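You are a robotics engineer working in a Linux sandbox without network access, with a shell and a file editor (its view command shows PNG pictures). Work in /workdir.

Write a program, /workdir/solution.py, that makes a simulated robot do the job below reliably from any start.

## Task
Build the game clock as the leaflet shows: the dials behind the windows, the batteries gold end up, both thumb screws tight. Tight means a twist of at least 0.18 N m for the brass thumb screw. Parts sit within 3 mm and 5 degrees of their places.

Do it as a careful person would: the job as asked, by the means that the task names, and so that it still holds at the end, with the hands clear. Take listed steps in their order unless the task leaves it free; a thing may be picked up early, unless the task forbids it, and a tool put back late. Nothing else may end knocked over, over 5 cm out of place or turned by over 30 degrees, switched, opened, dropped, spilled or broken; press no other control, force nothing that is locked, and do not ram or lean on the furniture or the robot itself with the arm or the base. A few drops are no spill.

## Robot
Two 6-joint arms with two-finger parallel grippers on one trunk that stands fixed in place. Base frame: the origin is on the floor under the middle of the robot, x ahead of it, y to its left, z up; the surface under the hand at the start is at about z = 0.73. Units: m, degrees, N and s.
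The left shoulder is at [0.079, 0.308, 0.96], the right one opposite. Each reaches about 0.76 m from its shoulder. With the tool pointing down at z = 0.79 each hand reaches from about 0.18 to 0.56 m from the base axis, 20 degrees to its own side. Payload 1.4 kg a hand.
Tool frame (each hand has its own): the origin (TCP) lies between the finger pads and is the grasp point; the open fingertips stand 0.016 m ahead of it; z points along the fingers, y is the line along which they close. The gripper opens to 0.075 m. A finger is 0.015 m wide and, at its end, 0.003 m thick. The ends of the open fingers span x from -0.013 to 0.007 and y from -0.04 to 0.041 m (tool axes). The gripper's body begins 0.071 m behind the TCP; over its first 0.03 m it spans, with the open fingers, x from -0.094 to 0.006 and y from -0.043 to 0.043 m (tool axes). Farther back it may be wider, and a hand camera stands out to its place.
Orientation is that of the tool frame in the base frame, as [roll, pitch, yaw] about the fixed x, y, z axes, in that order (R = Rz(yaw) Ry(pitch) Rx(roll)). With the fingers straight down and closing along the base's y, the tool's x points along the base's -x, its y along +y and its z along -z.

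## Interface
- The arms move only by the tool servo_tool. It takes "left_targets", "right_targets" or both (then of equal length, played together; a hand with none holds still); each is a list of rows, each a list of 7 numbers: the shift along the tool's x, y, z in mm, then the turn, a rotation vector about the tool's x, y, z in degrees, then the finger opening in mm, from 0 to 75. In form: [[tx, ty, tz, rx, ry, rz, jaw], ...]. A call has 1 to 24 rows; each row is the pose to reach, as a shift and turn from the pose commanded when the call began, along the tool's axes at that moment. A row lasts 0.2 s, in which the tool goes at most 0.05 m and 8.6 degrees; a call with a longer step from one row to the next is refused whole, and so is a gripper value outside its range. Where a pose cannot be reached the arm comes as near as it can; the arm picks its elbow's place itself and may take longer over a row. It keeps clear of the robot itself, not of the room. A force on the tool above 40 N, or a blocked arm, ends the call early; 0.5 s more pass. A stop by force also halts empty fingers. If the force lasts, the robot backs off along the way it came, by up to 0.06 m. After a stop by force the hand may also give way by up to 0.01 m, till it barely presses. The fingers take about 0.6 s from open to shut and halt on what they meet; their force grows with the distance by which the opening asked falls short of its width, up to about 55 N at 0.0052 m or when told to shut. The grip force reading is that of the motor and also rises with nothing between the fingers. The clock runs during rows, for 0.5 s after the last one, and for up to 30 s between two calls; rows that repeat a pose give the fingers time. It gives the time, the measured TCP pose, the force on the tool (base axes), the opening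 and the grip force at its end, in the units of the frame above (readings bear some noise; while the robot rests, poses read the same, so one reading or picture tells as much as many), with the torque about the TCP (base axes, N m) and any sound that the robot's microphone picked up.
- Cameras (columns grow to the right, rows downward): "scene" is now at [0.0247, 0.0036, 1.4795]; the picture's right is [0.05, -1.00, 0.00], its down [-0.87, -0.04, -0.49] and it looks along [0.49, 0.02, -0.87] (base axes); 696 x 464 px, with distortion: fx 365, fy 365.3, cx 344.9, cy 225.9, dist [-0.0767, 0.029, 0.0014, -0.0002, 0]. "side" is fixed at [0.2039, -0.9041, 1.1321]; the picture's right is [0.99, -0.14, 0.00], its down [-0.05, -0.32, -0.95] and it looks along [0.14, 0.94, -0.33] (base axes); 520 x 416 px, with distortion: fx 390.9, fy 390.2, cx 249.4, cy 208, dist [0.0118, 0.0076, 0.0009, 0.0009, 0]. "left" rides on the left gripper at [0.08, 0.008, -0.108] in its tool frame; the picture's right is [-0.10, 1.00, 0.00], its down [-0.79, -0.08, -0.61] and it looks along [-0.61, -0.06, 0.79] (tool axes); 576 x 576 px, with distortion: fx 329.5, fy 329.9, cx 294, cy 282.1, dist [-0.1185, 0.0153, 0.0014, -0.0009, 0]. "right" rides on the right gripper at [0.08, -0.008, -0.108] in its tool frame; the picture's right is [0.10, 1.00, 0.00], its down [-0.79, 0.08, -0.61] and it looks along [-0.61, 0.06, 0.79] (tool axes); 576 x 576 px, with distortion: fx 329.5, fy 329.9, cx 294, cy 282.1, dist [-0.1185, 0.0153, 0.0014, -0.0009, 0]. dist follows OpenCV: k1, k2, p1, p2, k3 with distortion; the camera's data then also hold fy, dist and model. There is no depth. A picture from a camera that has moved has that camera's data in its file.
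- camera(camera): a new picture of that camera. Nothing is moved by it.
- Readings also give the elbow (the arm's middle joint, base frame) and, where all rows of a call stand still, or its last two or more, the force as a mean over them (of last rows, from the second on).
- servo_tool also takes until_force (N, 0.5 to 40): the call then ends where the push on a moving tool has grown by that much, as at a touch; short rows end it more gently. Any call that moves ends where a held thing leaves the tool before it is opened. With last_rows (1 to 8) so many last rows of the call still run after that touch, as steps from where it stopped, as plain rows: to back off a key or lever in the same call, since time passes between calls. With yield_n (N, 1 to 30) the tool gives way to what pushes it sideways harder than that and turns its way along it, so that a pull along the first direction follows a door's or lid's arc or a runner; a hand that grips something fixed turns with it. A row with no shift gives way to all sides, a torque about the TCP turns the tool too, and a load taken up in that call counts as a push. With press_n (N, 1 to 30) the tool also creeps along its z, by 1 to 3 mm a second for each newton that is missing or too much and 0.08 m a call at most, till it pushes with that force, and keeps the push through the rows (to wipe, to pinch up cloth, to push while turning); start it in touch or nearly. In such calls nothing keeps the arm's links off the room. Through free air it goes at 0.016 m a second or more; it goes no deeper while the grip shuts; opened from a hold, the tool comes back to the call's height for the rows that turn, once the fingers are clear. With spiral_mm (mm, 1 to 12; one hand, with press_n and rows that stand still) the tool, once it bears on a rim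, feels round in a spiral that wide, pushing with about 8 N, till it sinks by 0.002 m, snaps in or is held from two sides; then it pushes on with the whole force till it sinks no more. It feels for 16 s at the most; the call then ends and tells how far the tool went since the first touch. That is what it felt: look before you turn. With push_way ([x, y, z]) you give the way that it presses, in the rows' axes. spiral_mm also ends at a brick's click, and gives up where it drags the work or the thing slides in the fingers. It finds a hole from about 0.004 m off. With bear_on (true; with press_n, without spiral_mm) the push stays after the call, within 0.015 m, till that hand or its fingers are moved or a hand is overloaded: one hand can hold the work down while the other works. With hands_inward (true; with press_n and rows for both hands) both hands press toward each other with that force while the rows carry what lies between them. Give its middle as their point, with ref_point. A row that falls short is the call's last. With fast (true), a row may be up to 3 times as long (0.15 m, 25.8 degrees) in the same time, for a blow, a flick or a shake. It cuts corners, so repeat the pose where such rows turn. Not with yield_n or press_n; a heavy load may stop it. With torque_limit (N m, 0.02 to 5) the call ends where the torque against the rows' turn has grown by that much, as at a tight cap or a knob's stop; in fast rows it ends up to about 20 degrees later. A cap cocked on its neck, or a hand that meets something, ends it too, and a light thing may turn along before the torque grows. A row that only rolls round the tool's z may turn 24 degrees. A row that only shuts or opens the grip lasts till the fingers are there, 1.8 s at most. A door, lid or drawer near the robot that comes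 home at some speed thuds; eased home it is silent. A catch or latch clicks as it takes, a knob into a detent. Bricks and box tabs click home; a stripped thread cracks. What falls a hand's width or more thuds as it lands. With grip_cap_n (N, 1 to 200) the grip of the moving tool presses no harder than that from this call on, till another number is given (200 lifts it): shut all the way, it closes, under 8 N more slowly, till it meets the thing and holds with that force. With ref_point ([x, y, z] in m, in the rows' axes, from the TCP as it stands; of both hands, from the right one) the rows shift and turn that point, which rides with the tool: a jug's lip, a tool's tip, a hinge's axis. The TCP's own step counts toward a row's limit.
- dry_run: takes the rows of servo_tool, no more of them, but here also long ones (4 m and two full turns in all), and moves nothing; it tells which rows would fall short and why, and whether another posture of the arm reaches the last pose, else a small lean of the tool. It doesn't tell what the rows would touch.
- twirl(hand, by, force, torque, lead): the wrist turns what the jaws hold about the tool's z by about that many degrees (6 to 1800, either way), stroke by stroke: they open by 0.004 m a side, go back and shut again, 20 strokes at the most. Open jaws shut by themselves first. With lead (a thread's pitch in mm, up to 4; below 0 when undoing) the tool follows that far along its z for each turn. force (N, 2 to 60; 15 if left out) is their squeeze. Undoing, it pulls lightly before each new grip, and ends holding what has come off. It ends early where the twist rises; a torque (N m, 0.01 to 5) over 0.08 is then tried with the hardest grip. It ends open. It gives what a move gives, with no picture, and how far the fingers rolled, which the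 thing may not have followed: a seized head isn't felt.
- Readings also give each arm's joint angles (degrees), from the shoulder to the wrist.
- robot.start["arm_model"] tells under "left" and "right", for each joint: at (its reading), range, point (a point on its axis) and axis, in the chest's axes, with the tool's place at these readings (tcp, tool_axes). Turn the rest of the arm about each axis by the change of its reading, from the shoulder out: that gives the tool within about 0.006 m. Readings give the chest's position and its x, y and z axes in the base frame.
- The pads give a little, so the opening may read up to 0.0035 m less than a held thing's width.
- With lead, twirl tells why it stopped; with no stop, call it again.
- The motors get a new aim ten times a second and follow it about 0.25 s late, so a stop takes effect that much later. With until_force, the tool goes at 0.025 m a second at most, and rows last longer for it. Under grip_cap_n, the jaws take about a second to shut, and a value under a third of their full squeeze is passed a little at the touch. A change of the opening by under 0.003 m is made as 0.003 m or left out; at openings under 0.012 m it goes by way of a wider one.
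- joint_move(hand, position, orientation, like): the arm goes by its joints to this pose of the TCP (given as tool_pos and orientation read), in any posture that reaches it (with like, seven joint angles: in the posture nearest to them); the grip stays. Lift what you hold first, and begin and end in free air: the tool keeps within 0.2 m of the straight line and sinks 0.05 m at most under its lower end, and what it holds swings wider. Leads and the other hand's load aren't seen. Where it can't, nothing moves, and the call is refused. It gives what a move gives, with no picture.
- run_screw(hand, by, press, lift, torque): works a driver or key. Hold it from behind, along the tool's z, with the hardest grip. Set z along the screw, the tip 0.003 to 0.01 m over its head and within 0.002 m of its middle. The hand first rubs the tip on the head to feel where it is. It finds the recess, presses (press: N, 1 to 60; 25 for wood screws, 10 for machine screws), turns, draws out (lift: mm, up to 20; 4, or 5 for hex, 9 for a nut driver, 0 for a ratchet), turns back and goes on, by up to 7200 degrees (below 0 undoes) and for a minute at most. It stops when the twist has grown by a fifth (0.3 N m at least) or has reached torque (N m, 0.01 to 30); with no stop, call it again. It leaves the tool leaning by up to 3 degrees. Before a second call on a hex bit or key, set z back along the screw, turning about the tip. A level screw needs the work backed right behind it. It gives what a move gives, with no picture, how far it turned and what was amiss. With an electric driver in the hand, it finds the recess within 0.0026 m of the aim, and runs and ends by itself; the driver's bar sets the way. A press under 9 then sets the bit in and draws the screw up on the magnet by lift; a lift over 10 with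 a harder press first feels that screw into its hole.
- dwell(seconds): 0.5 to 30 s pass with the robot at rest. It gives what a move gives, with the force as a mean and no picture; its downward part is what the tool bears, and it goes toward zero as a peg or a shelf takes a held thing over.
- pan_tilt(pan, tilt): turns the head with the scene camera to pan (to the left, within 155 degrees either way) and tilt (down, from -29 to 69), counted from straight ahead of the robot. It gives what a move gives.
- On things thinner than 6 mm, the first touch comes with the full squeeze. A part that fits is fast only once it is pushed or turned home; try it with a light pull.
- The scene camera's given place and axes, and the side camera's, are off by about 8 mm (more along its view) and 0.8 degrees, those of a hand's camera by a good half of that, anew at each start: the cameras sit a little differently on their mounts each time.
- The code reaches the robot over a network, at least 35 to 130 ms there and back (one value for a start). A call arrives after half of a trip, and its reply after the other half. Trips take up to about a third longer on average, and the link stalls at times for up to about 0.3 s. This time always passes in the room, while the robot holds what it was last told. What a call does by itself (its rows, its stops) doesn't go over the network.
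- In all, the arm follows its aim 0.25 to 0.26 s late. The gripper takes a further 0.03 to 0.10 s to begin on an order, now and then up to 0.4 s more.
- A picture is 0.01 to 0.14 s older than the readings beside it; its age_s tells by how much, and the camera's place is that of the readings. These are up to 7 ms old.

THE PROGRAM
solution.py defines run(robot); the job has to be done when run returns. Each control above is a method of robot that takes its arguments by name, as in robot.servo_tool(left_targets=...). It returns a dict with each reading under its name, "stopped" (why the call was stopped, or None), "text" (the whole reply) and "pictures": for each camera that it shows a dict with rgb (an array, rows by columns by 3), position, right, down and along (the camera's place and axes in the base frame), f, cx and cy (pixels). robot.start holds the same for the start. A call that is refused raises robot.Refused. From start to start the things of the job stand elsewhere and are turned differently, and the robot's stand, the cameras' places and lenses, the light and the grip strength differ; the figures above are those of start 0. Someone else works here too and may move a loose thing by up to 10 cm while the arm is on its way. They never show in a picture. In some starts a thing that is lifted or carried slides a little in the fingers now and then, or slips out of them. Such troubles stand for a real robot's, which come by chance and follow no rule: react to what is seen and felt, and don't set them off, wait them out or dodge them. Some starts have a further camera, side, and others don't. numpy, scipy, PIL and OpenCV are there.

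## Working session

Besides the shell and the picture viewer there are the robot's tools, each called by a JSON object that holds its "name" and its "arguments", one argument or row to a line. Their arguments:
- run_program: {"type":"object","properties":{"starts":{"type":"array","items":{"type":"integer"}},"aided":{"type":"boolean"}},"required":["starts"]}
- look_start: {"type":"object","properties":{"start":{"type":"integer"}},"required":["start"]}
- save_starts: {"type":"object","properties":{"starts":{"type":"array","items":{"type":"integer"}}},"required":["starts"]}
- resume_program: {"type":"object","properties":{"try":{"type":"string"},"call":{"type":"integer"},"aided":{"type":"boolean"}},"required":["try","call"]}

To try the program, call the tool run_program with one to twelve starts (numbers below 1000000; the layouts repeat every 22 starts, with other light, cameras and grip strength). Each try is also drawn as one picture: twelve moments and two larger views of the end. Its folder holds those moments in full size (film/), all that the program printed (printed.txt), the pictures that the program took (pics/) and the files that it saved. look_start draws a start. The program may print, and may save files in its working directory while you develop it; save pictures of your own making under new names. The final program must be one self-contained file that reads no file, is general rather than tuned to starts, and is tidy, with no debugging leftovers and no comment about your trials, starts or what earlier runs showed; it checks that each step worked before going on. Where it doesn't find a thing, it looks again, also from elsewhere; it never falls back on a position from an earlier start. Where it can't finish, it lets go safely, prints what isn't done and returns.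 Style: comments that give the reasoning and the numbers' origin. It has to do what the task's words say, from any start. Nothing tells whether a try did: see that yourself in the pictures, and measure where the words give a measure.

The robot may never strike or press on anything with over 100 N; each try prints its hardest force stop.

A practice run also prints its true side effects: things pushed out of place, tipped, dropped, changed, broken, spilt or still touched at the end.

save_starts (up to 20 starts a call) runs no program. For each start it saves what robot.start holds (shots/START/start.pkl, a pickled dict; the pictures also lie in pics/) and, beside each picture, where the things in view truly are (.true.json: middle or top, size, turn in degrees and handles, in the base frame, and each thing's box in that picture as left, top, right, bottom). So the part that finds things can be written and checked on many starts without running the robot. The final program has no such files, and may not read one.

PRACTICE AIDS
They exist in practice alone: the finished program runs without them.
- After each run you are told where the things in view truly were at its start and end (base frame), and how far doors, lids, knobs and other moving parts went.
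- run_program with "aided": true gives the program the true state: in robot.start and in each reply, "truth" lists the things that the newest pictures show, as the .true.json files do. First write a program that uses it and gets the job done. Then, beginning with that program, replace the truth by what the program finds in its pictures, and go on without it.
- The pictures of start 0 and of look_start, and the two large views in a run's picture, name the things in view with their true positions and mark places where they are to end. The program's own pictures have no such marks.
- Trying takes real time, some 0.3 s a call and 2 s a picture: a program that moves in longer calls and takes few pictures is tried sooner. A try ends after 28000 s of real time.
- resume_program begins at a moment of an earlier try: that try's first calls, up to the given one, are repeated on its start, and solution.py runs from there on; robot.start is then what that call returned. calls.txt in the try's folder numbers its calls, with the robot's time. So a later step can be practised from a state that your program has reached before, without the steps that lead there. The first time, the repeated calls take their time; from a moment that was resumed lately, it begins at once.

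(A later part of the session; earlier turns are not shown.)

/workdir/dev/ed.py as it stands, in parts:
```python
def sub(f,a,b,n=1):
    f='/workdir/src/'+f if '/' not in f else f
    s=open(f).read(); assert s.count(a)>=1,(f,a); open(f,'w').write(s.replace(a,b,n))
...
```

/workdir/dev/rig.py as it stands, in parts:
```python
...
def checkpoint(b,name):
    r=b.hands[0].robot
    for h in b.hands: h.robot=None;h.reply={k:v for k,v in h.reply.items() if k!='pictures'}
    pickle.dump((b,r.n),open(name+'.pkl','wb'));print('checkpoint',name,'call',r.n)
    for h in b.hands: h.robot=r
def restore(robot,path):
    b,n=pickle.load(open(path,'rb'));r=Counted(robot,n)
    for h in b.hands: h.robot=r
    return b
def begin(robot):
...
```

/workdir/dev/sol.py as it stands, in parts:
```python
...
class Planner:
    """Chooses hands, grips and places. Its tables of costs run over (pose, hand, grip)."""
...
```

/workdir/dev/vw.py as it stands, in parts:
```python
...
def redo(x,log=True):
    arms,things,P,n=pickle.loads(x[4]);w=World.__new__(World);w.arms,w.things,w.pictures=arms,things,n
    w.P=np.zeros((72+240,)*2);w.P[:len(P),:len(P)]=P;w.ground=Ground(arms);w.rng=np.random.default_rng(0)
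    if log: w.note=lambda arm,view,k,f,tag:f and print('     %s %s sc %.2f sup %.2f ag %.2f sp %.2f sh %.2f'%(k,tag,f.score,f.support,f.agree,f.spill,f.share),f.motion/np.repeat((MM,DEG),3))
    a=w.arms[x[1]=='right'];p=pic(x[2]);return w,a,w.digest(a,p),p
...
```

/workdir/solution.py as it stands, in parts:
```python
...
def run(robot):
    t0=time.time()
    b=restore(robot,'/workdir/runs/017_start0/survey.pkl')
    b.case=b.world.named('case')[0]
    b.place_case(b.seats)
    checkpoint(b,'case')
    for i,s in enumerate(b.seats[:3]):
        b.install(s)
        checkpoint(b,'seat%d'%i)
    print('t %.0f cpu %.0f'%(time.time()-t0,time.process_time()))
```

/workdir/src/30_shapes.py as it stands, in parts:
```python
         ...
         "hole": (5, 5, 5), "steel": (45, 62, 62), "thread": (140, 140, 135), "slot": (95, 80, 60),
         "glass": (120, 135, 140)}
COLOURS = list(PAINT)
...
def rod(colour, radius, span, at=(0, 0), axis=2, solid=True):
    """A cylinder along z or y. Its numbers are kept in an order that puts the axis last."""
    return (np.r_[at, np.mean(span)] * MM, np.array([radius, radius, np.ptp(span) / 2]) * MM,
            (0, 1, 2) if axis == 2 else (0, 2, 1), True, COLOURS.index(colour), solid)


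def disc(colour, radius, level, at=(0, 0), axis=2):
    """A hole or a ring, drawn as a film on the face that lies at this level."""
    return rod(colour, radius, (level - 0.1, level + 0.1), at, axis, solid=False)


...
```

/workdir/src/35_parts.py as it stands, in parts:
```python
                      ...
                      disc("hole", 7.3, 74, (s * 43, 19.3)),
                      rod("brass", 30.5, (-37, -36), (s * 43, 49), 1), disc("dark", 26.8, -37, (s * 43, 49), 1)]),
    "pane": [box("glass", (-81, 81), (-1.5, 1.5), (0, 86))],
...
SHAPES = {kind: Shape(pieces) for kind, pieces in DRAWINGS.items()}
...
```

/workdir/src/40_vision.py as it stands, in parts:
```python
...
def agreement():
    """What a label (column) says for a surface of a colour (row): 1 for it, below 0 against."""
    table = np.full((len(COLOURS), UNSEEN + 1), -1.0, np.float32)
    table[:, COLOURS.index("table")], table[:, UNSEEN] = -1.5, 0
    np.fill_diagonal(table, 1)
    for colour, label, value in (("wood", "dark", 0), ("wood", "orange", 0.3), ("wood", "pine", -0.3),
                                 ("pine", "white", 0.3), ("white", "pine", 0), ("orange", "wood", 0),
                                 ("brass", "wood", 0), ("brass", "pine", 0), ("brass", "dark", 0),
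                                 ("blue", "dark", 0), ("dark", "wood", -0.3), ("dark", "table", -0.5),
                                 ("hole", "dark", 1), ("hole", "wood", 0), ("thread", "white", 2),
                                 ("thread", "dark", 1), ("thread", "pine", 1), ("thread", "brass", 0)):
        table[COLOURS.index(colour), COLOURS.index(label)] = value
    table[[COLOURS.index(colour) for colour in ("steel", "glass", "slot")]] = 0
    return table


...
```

View /workdir/v/a.png

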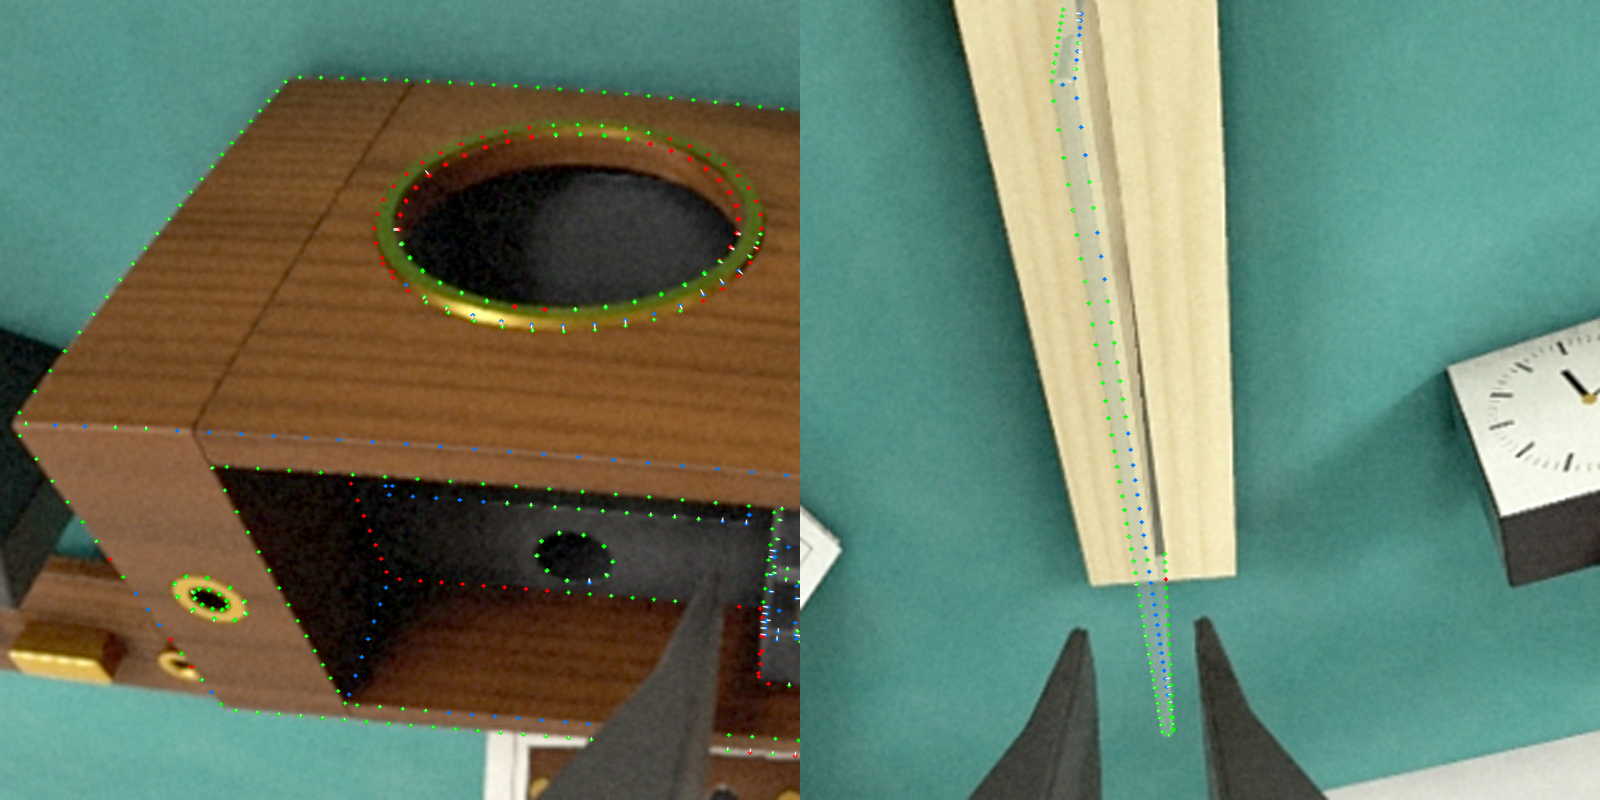

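```bash
cd /workdir/dev; python - <<'E'
from ed import *
sub('30_shapes.py','''"glass": (120, 135, 140)}''','''"glass": (120, 135, 140), "bezel": (70, 80, 15)}''')
sub('40_vision.py','''("steel", "glass", "slot")''','''("steel", "glass", "slot", "bezel")''')
sub('35_parts.py','''rod("brass", 30.5, (-37, -36), (s * 43, 49), 1), disc("dark", 26.8, -37, (s * 43, 49), 1)]),''','''rod("bezel", 30.5, (-37, -36), (s * 43, 49), 1), disc("steel", 26.8, -37, (s * 43, 49), 1)]),''')
sub('./rig.py','''    for h in b.hands: h.robot=r
    return b''','''    for h in b.hands: h.robot=r
    for t in b.world.things: t.shape=SHAPES[t.kind]
    old=b.seats;b.planner=Planner(b.world,b.hands);b.seats=b.planner.seats
    for s,o in zip(b.seats,old): s.thing=o.thing
    return b''')
sub('./vw.py','''    w.P=np.zeros''','''    for t in things: t.shape=SHAPES[t.kind]
    w.P=np.zeros''')
E
python ../build.py; python zm.py 018 0:case:10,30,500 1:case:10,30,290 4:case:10,30,500; cd ..; sed -i 's#017_start0/survey#018_start0/case#; /place_case/d; /checkpoint(b,.case.)/d' solution.py; cat runs/018_start0/calls.txt | sed -n '1,3p;16,22p'
```

```text
0 case sc 0.78 sup 0.83 sh 0.99 [ 0.01  0.   -0.02  0.    0.01  0.01]
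1 case sc 0.76 sup 0.76 sh 0.96 [ 0.01  0.01 -0.01  0.03  0.01  0.01]
4 case sc 0.80 sup 0.80 sh 0.98 [ 0.01 -0.02 -0.02 -0.    0.02  0.02]
1 1.3 s joint_move
2 2.1 s joint_move
3 11.6 s servo_tool
16 42.8 s servo_tool
17 45.1 s servo_tool
18 48.8 s servo_tool
19 48.8 s camera
20 52.5 s servo_tool
21 52.6 s camera
22 56.4 s servo_tool
```

{"name": "resume_program", "arguments": {
  "try": "018_start0",
  "call": 105
}}

```text
start 0: the program ran to its end; ended at 415 s after 67 calls; force stops 0; side effects: none; picture: runs/019_start0/film.png
truly, at the start (base frame, m): wooden clock case middle [0.52, -0.025, 0.782], turned -93.0 degrees; clear dial pane middle [0.498, 0.262, 0.778], turned -110.0 degrees; clock movement middle [0.393, 0.336, 0.768], turned -1.0 degrees; blue battery middle [0.491, 0.139, 0.755], turned 164.0 degrees; black clock plunger middle [0.336, 0.451, 0.75], turned -176.0 degrees; clock movement middle [0.55, -0.243, 0.768], turned 63.0 degrees; blue battery middle [0.243, -0.35, 0.755], turned -173.0 degrees; white clock plunger middle [0.35, -0.141, 0.75], turned 53.0 degrees; orange rocker bar middle [0.277, 0.116, 0.734], turned 38.0 degrees; wooden clock top middle [0.661, -0.282, 0.745], turned -98.0 degrees; brass thumb screw middle [0.382, 0.117, 0.739], turned -160.0 degrees; brass thumb screw middle [0.427, -0.243, 0.739], turned -70.0 degrees; small parts holder middle [0.31, -0.33, 0.741], turned -90.0 degrees; small parts holder middle [0.31, 0.27, 0.741], turned -90.0 degrees; rocker rest middle [0.345, -0.03, 0.736], turned -90.0 degrees; pane holder middle [0.498, 0.261, 0.74], turned -110.0 degrees
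truly, at the end (base frame, m): wooden clock case middle [0.448, -0.014, 0.782], turned -74.0 degrees; clear dial pane middle [0.42, -0.023, 0.785], turned 106.0 degrees; clock movement middle [0.425, 0.024, 0.784], turned -74.0 degrees; blue battery middle [0.491, 0.139, 0.755], turned 164.0 degrees; black clock plunger middle [0.336, 0.451, 0.75], turned -176.0 degrees; clock movement middle [0.448, -0.058, 0.784], turned -74.0 degrees; blue battery middle [0.243, -0.35, 0.755], turned -173.0 degrees; white clock plunger middle [0.35, -0.141, 0.75], turned 53.0 degrees; orange rocker bar middle [0.277, 0.116, 0.734], turned 38.0 degrees; wooden clock top middle [0.661, -0.282, 0.745], turned -98.0 degrees; brass thumb screw middle [0.382, 0.117, 0.739], turned -160.0 degrees; brass thumb screw middle [0.427, -0.243, 0.739], turned -70.0 degrees; rocker rest middle [0.345, -0.03, 0.736], turned -90.0 degrees; game clock leaflet middle [0.731, 0.091, 0.863], turned -89.0 degrees; small parts holder middle [0.31, -0.33, 0.741], turned -90.0 degrees; pane holder middle [0.497, 0.262, 0.74], turned -110.0 degrees
pane left cost 0.8 0 tilt 19
  look True [ 0.9  -1.26 -0.34] [-0.07 -0.23  0.27]
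  look True [ 0.74 -1.12 -0.36] [-0.19 -0.37  0.33]
  miss [-0.1  -0.13 -0.16  0.03 -0.19  0.11]
  width 0.002 0.003
  held True 0.002 [-0.48  0.14 -0.3   0.07 -0.11 -0.49]
  over True True [-0.48  0.07 97.51 -0.08 -0.11  0.  ]
  near True True [-1.56 -0.45 89.4  -0.15  0.3   0.32]
  peck 0 [ 2.62  1.07 -0.59  0.28 -0.4  -0.1 ]
  touch True True [ 2.62  1.28 -0.46  0.34 -0.42 -0.08]
  peck 1 [ 0.26  0.87 -0.14  0.15 -0.32 -0.25]
  peck 2 [-1.39 -0.09 -6.08  0.36  0.17 -0.08]
  in True 0.017 [ 0.11 -0.11 19.42  0.21 -0.17 -0.03]
  left True [ 0.05 -0.12  1.26 -0.01 -0.05  0.13]
checkpoint seat0 call 129
movement left cost 0.3 0 tilt 10
  look True [-0.12  0.08  0.01] [ 0.04  0.01 -0.06]
  look True [-0.07  0.09  0.05] [ 0.07  0.01 -0.12]
  miss [ 0.18 -0.38 -0.68 -0.03  0.01 -0.32]
  width 0.0132 0.013800000000000002
  held True 0.0132 [ 0.35 -1.21 -0.67 -0.29 -0.13  0.21]
  over True True [-0.05  0.96 97.5   0.35 -0.12 -0.13]
  near True True [ 0.91 -0.68 61.76 -0.11 -0.08 -0.17]
  peck 0 [-0.51 -0.58 -8.43  0.08  0.19  0.08]
  in False 0.0 [-0.01 -0.85 -0.72  0.03 -0.12 -0.07]
  left True [ 0.27  0.29 -2.15  0.6  -0.24  0.06]
checkpoint seat1 call 150
movement right cost 0.5 0 tilt 0
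  look True [-0.16  0.03  0.03] [ 0.  0. -0.]
  look True [-0.34 -0.07  0.03] [-0.02 -0.    0.01]
  miss [ 1.17 -0.01  1.92 -0.02  0.27 -0.1 ]
  width 0.0092 0.009800000000000001
  held True 0.009 [ 0.03  0.84 -0.87  0.75 -0.11  0.18]
  over False False [ 3.7   3.76 97.75  0.68 -0.   -0.3 ]
  near False True [ 1.1  -0.49 59.79 -0.23 -0.15 -0.1 ]
  peck 0 [ 0.28 -1.12 -7.63 -0.13 -0.12  0.01]
  in True 0.0 [ 0.68 -1.19 -0.2  -0.14 -0.56 -0.04]
  left True [ 0.13  0.5  -0.58  1.36 -0.22  0.01]
checkpoint seat2 call 172
t 155 cpu 24
```

```bash
cd /workdir; ls; wc -l src/*.py dev/*.py; cat solution.py | tail -40; cat build.py
```

```text
build.py
dev
pics
runs
shots
solution.py
src
start0
v
    23 src/00_head.py
    75 src/10_geometry.py
    56 src/20_kinematics.py
   128 src/30_shapes.py
    69 src/35_parts.py
   294 src/40_vision.py
   115 src/45_arm.py
   367 src/50_world.py
    52 src/55_ground.py
   260 src/60_motion.py
    97 src/65_looking.py
    93 src/70_grips.py
   191 src/75_planning.py
   109 src/80_handling.py
    77 src/85_job.py
    19 dev/cal.py
     7 dev/ed.py
    87 dev/edge0.py
    12 dev/fake.py
    40 dev/fitdim.py
    37 dev/geo0.py
    17 dev/hyp.py
    27 dev/kin0.py
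    20 dev/lay_all.py
    13 dev/layouts.py
    34 dev/pl.py
    35 dev/rig.py
    60 dev/rp.py
    31 dev/rr.py
     5 dev/sh.py
     8 dev/sh2.py
    13 dev/sheet.py
  2034 dev/sol.py
    15 dev/t1.py
    15 dev/t10.py
    18 dev/t11.py
    16 dev/t12.py
     7 dev/t13.py
    29 dev/t2.py
    19 dev/t20.py
     9 dev/t21.py
    14 dev/t22.py
    13 dev/t23.py
     4 dev/t24.py
    23 dev/t25.py
    14 dev/t3.py
    21 dev/t4.py
    34 dev/t5.py
    22 dev/t6.py
    19 dev/t7.py
    14 dev/t8.py
    25 dev/t9.py
    21 dev/vw.py
    55 dev/x.py
    18 dev/zm.py
  4930 total
import os; os.environ['OMP_NUM_THREADS']='1'; os.environ['OPENBLAS_NUM_THREADS']='1'
import sys; sys.path.insert(0,'/workdir/dev')
from rig import *
def run(robot):
    t0=time.time()
    b=restore(robot,'/workdir/runs/018_start0/case.pkl')
    b.case=b.world.named('case')[0]
    for i,s in enumerate(b.seats[:3]):
        b.install(s)
        checkpoint(b,'seat%d'%i)
    print('t %.0f cpu %.0f'%(time.time()-t0,time.process_time()))
import glob,sys,re
final=len(sys.argv)>1 and sys.argv[1]=='final'
parts=[]
for f in sorted(glob.glob('/workdir/src/*.py')):
    s=open(f).read()
    if final: s=''.join(l for l in s.splitlines(True) if not l.rstrip().endswith('# DEV'))
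    parts.append(s.strip('\n')+'\n')
s=re.sub(r'\n{4,}','\n\n\n','\n\n'.join(parts))
if final: open('/workdir/solution.py','w').write(s)
else: open('/workdir/dev/sol.py','w').write(s)
```

```bash
cd /workdir; cat src/00_head.py src/10_geometry.py src/20_kinematics.py src/30_shapes.py
```

```text
"""Build the game clock with two soft arms and their hand cameras.

The arms' readings are degrees off and their joints stick, so nothing is done blind:

* every part has a solid model that is fitted to the edges in the hand cameras' pictures;
* one Kalman filter holds the poses of all parts together with the errors of both arms;
* grips and paths are searched against those models;
* a part is put into its hole by light, measured pecks, and is looked at afterwards.

Lengths are in metres and angles in radians, except in the part drawings (mm).
"""
import cv2
import numpy as np
from scipy.spatial.transform import Rotation

MM = 1e-3
DEG = np.pi / 180
TABLE = 0.73  # height of the table top, as the task gives it
X, Y, Z = np.eye(3)


class Trouble(Exception):
    """A step did not work; the caller looks again and tries anew."""
# ------------------------------------------------------------------------------- geometry
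# A pose is a 4 x 4 matrix; a small motion is (shift, rotation vector). Most take stacks.

def turn(vector):
    vector = np.asarray(vector, float)
    return Rotation.from_rotvec(vector.reshape(-1, 3)).as_matrix().reshape(vector.shape + (3,))


def about(axis, angle):
    return turn(np.multiply.outer(angle, axis))


def pose(R=np.eye(3), p=(0, 0, 0)):
    T = np.zeros(np.broadcast_shapes(np.shape(R)[:-2], np.shape(p)[:-1]) + (4, 4))
    T[..., :3, :3], T[..., :3, 3], T[..., 3, 3] = R, p, 1
    return T


def shifted(T, shift):
    return pose(T[..., :3, :3], T[..., :3, 3] + shift)


def inv(T):
    R = np.swapaxes(T[..., :3, :3], -1, -2)
    return pose(R, -(R @ T[..., :3, 3:])[..., 0])


def apply(T, points):
    """Points (n, 3) under one pose or under each of a stack; one point (3,) likewise."""
    points = np.asarray(points, float)
    if points.ndim == 1:
        return T[..., :3, :3] @ points + T[..., :3, 3]
    return points @ np.swapaxes(T[..., :3, :3], -1, -2) + T[..., None, :3, 3]


def nudge(motion):
    return pose(turn(motion[..., 3:]), motion[..., :3])


def gap(A, B):
    """The motion in A's axes that leads from A to B."""
    D = inv(A) @ B
    return np.concatenate([D[..., :3, 3], Rotation.from_matrix(D[..., :3, :3]).as_rotvec()], -1)


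def adjoint(T):
    """Carries a small motion from the axes of T into those of its parent."""
    R = T[:3, :3]
    return np.block([[R, np.cross(T[:3, 3], R.T).T], [np.zeros((3, 3)), R]])


def norm(v):
    return np.sqrt(np.sum(np.square(v), -1))


def unit(v):
    return v / (norm(v)[..., None] + 1e-12)


def angle_between(a, b):
    return np.arctan2(norm(np.cross(a, b)), np.sum(np.multiply(a, b), -1))


def swing(a, b):
    """The least rotation that takes direction a to direction b."""
    return about(unit(np.cross(a, b)), angle_between(a, b))


def spread(shift, rotation):
    """Covariance of a small motion from standard deviations in mm and degrees."""
    return np.diag(np.r_[np.broadcast_to(shift, 3) * MM, np.broadcast_to(rotation, 3) * DEG] ** 2)


def grid(*axes):
    return np.stack(np.meshgrid(*axes, indexing="ij"), -1).reshape(-1, len(axes))
# ----------------------------------------------------------------------------- kinematics
# The chain of robot.start["arm_model"], restated with zero angles where the upper arm stands
# upright, the forearm level and the fingers point down.

UPPER_ARM, FOREARM, WRIST_DROP = 0.264, np.array([0.245, 0, 0.06]), 0.074
JOINTS = (((0, 0, 0), Z), ((0.02, 0, 0), Y), (UPPER_ARM * Z, Y), (FOREARM, Y),
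          (-WRIST_DROP * Z, X), ((0, 0, 0), Z))
FLANGE = pose(np.diag([-1.0, 1, -1]), (-0.044, 0, -0.1663))
LOW = np.array([-148, -88, -88, -178, -88, -118]) * DEG
HIGH = np.array([173, 118, 85, -2, 88, 118]) * DEG


def chain(base, q):
    """The frames of the six joints and of the tool, for joint angles (..., 6)."""
    frames = [base]
    for j, (offset, axis) in enumerate(JOINTS):
        frames.append(frames[-1] @ pose(about(axis, q[..., j]), offset))
    return frames[1:] + [frames[-1] @ FLANGE]


def solve(base, tool):
    """Joint angles (elbow up) for tool poses; NaN where the arm is too short."""
    wrist = inv(base) @ tool @ inv(FLANGE)
    p = wrist[..., :3, 3]
    q1 = np.arctan2(p[..., 1], p[..., 0])
    R = about(Z, -q1) @ wrist[..., :3, :3]
    pitch = np.arctan2(R[..., 0, 2], R[..., 2, 2])
    out = np.hypot(p[..., 0], p[..., 1]) - JOINTS[1][0][0] + WRIST_DROP * np.sin(pitch)
    up = p[..., 2] + WRIST_DROP * np.cos(pitch)
    fore = norm(FOREARM)
    cosine = (out ** 2 + up ** 2 - UPPER_ARM ** 2 - fore ** 2) / (2 * UPPER_ARM * fore)
    bend = np.arccos(np.where(np.abs(cosine) <= 1, cosine, np.nan))
    q2 = np.arctan2(out, up) - np.arctan2(fore * np.sin(bend), UPPER_ARM + fore * np.cos(bend))
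    q3 = bend - np.arctan2(FOREARM[0], FOREARM[2])
    return np.stack([q1, q2, q3, pitch - q2 - q3, -np.arcsin(np.clip(R[..., 1, 2], -1, 1)),
                     np.arctan2(R[..., 1, 0], R[..., 1, 1])], -1)


def jacobian(frames):
    """Motion of the tool per joint, as (velocity of the base origin, spin) in base axes."""
    axes = np.stack([F[..., :3, :3] @ axis for F, (_, axis) in zip(frames, JOINTS)], -2)
    points = np.stack([F[..., :3, 3] for F in frames[:6]], -2)
    return np.swapaxes(np.concatenate([np.cross(points, axes), axes], -1), -1, -2)


def levers(frames, point, force):
    """The torque on each joint of a force that acts at a point."""
    return np.einsum("...ij,...i->...j", jacobian(frames),
                     np.concatenate([np.broadcast_to(force, point.shape), np.cross(point, force)], -1))


def room(q):
    """How far the joints are from their limits; the elbow's limit is the stretched arm."""
    stretch = q[..., 2] + np.arctan2(FOREARM[0], FOREARM[2])
    least = np.minimum(np.minimum(q - LOW, HIGH - q).min(-1), stretch - 12 * DEG)
    return np.nan_to_num(least, nan=-1.0)
# --------------------------------------------------------------------------------- shapes

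# Colours as a white-balanced hand camera shows them when the table's green reads 85.
PAINT = {"table": (37, 85, 85), "wood": (72, 40, 23), "pine": (170, 155, 120),
         "brass": (125, 98, 18), "orange": (145, 58, 17), "red": (135, 30, 30),
         "blue": (9, 29, 80), "dark": (24, 25, 28), "white": (178, 180, 180),
         "hole": (5, 5, 5), "steel": (45, 62, 62), "thread": (140, 140, 135), "slot": (95, 80, 60),
         "glass": (120, 135, 140), "bezel": (70, 80, 15)}
COLOURS = list(PAINT)
UNSEEN = len(COLOURS)  # the label of pixels that tell nothing


def box(colour, x, y, z, solid=True):
    span = np.sort([x, y, z], 1) * MM
    return span.mean(1), np.diff(span)[:, 0] / 2, (0, 1, 2), False, COLOURS.index(colour), solid


def rod(colour, radius, span, at=(0, 0), axis=2, solid=True):
    """A cylinder along z or y. Its numbers are kept in an order that puts the axis last."""
    return (np.r_[at, np.mean(span)] * MM, np.array([radius, radius, np.ptp(span) / 2]) * MM,
            (0, 1, 2) if axis == 2 else (0, 2, 1), True, COLOURS.index(colour), solid)


def disc(colour, radius, level, at=(0, 0), axis=2):
    """A hole or a ring, drawn as a film on the face that lies at this level."""
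    return rod(colour, radius, (level - 0.1, level + 0.1), at, axis, solid=False)


class Shape:
    """A union of boxes and cylinders."""

    def __init__(self, pieces):
        self.centre, self.half, self.order, self.round, self.colour, self.solid = map(
            np.array, zip(*pieces))
        self.back = np.argsort(self.order, 1)
        every = np.arange(len(pieces))
        self.corners = np.stack([self.place(every, c) for c in grid(*[(-1, 1)] * 3)], 1)
        self.low, self.high = self.corners.min((0, 1)), self.corners.max((0, 1))
        self.middle, self.radius = (self.low + self.high) / 2, norm(self.high - self.low) / 2
        self.skin, self.normal, self.tint, self.area = self.surface(self.radius / 9)
        self.body = self.surface(max(self.radius / 7, 3 * MM), rims=True)[0]

    def place(self, piece, u):
        """Points of pieces, from coordinates that run from -1 to 1 across each."""
        return np.take_along_axis(self.centre[piece] + self.half[piece] * u, self.back[piece], -1)

    def surface(self, step, rims=False):
        """Points on the outside, with their normals, colours and the area each stands for."""
        piece, spots, normals, areas = [], [], [], []
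        for i, half in enumerate(self.half):
            counts = np.maximum(np.round(2 * half / step), 1).astype(int)
            ticks = [np.linspace(-1, 1, n + 1) if rims else (np.arange(n) + 0.5) * 2 / n - 1
                     for n in counts]
            cell = 2 * half / counts
            faces = []
            for k in (2,) if self.round[i] else range(3):
                for side in (-1, 1):
                    u = grid(*ticks[:k], [side], *ticks[k + 1:])
                    u = u[norm(u[:, :2]) <= 1] if self.round[i] else u
                    faces.append((u, np.eye(3)[k] * side + 0 * u, cell.prod() / cell[k]))
            if self.round[i]:
                n = max(8, 3 * counts[0])
                a, z = grid(np.arange(n) * 2 * np.pi / n, ticks[2]).T
                u = np.c_[np.cos(a), np.sin(a), z]
                faces.append((u, u * (1, 1, 0), 2 * np.pi * half[0] / n * cell[2]))
            for u, normal, area in faces:
                piece += [i] * len(u)
                areas += [area] * len(u)
                spots.append(u)
                normals.append(normal[:, self.back[i]])
        piece, normals = np.array(piece), np.vstack(normals)
        points = self.place(piece, np.vstack(spots))
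        outside = self.distances(points + normals * 0.02 * MM).min(-1) > 0
        outside &= self.solid[piece] | (not rims)
        return points[outside], normals[outside], self.colour[piece][outside], np.array(areas)[outside]

    def distances(self, points, pieces=slice(None)):
        """Signed distance of points from each piece (a lower bound near its edges)."""
        half, rods = self.half[pieces], self.round[pieces]
        d = np.abs(points[..., self.order[pieces]] - self.centre[pieces])
        d[..., rods, 0] = d[..., rods, 1] = np.hypot(d[..., rods, 0], d[..., rods, 1])
        d -= half
        d[..., rods, 1] = -1
        return norm(np.maximum(d, 0)) + np.minimum(d.max(-1), 0)

    def distance(self, points):
        batches = np.array_split(points, len(points) // 4000 + 1)
        return np.concatenate([self.distances(batch, self.solid).min(-1) for batch in batches])

    def cast(self, eye, rays):
        """Where rays first meet the shape: their length, the colour and the kind of face."""
        start = (eye[self.order] - self.centre).astype(np.float32)
        way = rays.astype(np.float32)[:, self.order] + np.float32(1e-9)
        middle, across = -start / way, self.half.astype(np.float32) / np.abs(way)
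        near, far = middle - across, middle + across
        r = self.round
        a = np.sum(way[:, r, :2] ** 2, -1)
        middle = -np.sum(way[:, r, :2] * start[r, :2], -1) / a
        miss = (way[:, r, 0] * start[r, 1] - way[:, r, 1] * start[r, 0]) ** 2 / a
        across = np.sqrt(np.maximum(self.half[r, 0] ** 2 - miss, 0) / a)
        near[:, r, :2], far[:, r, :2] = (middle - across)[..., None], (middle + across)[..., None]
        length = near.max(-1)
        length[(length >= far.min(-1)) | (length <= 0)] = np.inf
        every, first = np.arange(len(rays)), length.argmin(1)
        return length[every, first], self.colour[first], self.order[first, near[every, first].argmax(-1)]

    def edges(self, eye, step):
        """Points along all edges and outlines: their piece, place in it and direction."""
        piece, spots, ways = [], [], []
        for i, half in enumerate(self.half):
            ticks = [(np.arange(n) + 0.5) * 2 / max(n, 1) - 1
                     for n in np.round(2 * half / step).astype(int)]
            if self.round[i]:
                n = max(10, int(2 * np.pi * half[0] / step))
                a, z = grid(np.arange(n) * 2 * np.pi / n, (-1, 1)).T
                rims = np.c_[np.cos(a), np.sin(a), z], np.c_[-np.sin(a), np.cos(a), 0 * z]
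                x, y, _ = eye[self.order[i]] - self.centre[i]
                graze = np.arccos(min(1, half[0] / np.hypot(x, y)))
                a, z = grid(np.arctan2(y, x) + np.array([-graze, graze]), ticks[2]).T
                lines = [rims, (np.c_[np.cos(a), np.sin(a), z], Z)]
            else:
                lines = [(grid(*[ticks[k] if j == k else (-1, 1) for j in range(3)]), np.eye(3)[k])
                         for k in range(3)]
            for u, way in lines:
                piece += [i] * len(u)
                spots.append(u)
                ways.append((way + 0 * u)[:, self.back[i]])
        return np.array(piece), np.vstack(spots), np.vstack(ways)
```

```bash
cd /workdir; cat src/35_parts.py
```

```text
# ---------------------------------------------------------------------------------- parts
# Drawings in mm, measured in close pictures. Each part stands upright on z = 0, with x along
# it; windows and dials face -y.

def both(make):
    return make(-1) + make(1)


def plunger(colour):
    return [rod(colour, 11.9, (28, 40)), rod("steel", 3.7, (0, 28))]


DRAWINGS = {
    "case": [box("wood", (-82, 82), (-36, -30), (2, 104)), box("wood", (-82, 82), (30, 36), (2, 104)),
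             box("dark", (-82, 82), (-30, 30), (2.5, 16)), box("dark", (-82, 82), (5.5, 30), (16, 74)),
             box("dark", (-10.4, 10.4), (-26, 5.5), (16, 74)), box("dark", (-6, 6), (-26, 30), (74, 92)),
             rod("steel", 1.7, (92, 102))]
    + both(lambda s: [box("wood", (s * 82, s * 108), (-36, 36), (2, 104)),
                      box("dark", (s * 75.6, s * 82), (-26, 5.5), (16, 74)),
                      box("dark", (-6, 6), (s * 7, s * 9.3), (92, 96.5)),
                      disc("brass", 5.7, 104, (s * 95, 0)), disc("hole", 2.7, 104.1, (s * 95, 0)),
                      disc("hole", 7.3, 74, (s * 43, 19.3)),
                      rod("bezel", 30.5, (-37, -36), (s * 43, 49), 1), disc("steel", 26.8, -37, (s * 43, 49), 1)]),
    "pane": [box("glass", (-81, 81), (-1.5, 1.5), (0, 86))],
    "movement": [box("dark", (-32, 32), (-14.6, 14.8), (0, 64)),
                 box("white", (-32, 32), (-14.8, -14.6), (0, 64)), box("red", (-6.9, 6.9), (5, 14.8), (64, 76))],
    "battery": [rod("blue", 6.8, (0, 34.7)), rod("brass", 6.8, (34.7, 48.7)), rod("white", 2.6, (48.7, 50))],
    "rocker": [box("orange", (-55, 55), (-6.1, 6.1), (0, 8)), disc("hole", 2.2, 8), disc("hole", 2.2, 0)],
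    "top": [box("wood", (-108, 108), (-36, 36), (6, 12.4)), box("brass", (-16, 16), (-6.5, 6.5), (12.4, 29)),
            box("wood", (-70, 70), (-10, 10), (0, 6))]
    + both(lambda s: [rod("brass", 8.1, (12.4, 20.7), (s * 43, 0)), disc("hole", 4, 20.7, (s * 43, 0)),
                      disc("hole", 3.6, 12.4, (s * 95, 0))]),
    "black plunger": plunger("dark"),
    "white plunger": plunger("white"),
    "screw": [rod("brass", 11.8, (21, 31)), rod("brass", 6.7, (16, 21)), rod("thread", 2.4, (0, 16))],
    "holder": [box("pine", (-80, 80), (-25, 25), (0, 22))],
    "rocker rest": [box("pine", (-50, 50), (-20, 20), (0, 2))]
    + both(lambda s: [box("pine", (s * 36, s * 44), (-20, 20), (2, 12))]),
    "pane holder": [box("pine", (-95, 95), (-25, 25), (0, 20)),
                    box("slot", (-82, 82), (-2, 2), (19.9, 20.1), solid=False)],
}
SHAPES = {kind: Shape(pieces) for kind, pieces in DRAWINGS.items()}
ROUND = ("battery", "black plunger", "white plunger", "screw")

# The colour by which each kind is first noticed, large and sure kinds before small ones.
SIGNS = {"wood": ("case", "top"), "pine": ("pane holder", "holder", "rocker rest"),
         "red": ("movement",), "orange": ("rocker",), "blue": ("battery",), "brass": ("screw",),
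         "white": ("white plunger",), "dark": ("black plunger",)}

# How things can lie: turned about their x and y by so many degrees. A screw or a plunger on
# its side leans on its head's rim and on its tip.
LIES = {"movement": ((0, 0), (90, 0), (-90, 0), (0, 90), (0, -90)),
        "battery": ((0, 0), (90, 0)), "rocker": ((0, 0), (90, 0)),
        "black plunger": ((0, 0), (74, 0), (180, 0)), "white plunger": ((0, 0), (74, 0), (180, 0)),
        "screw": ((66, 0), (90, 0), (180, 0))}


def resting(kind, lie):
    """The pose of a part that lies so on z = 0, with its middle over the origin."""
    shape, R = SHAPES[kind], about(Y, lie[1] * DEG) @ about(X, lie[0] * DEG)
    lowest = (shape.body @ R[2]).min() if any(lie) else 0
    return pose(R, -(R @ shape.middle) * (1, 1, 0) - lowest * Z)


RESTING = {kind: [resting(kind, lie) for lie in LIES.get(kind, [(0, 0)])] for kind in SHAPES}

# The least and the most that a blob of such a colour covers (square mm).
SIZES = {"wood": (3000, 90000), "pine": (1200, 50000), "red": (40, 900), "orange": (300, 4000),
         "blue": (30, 1800), "brass": (120, 1600), "white": (180, 1800), "dark": (180, 1800)}
```

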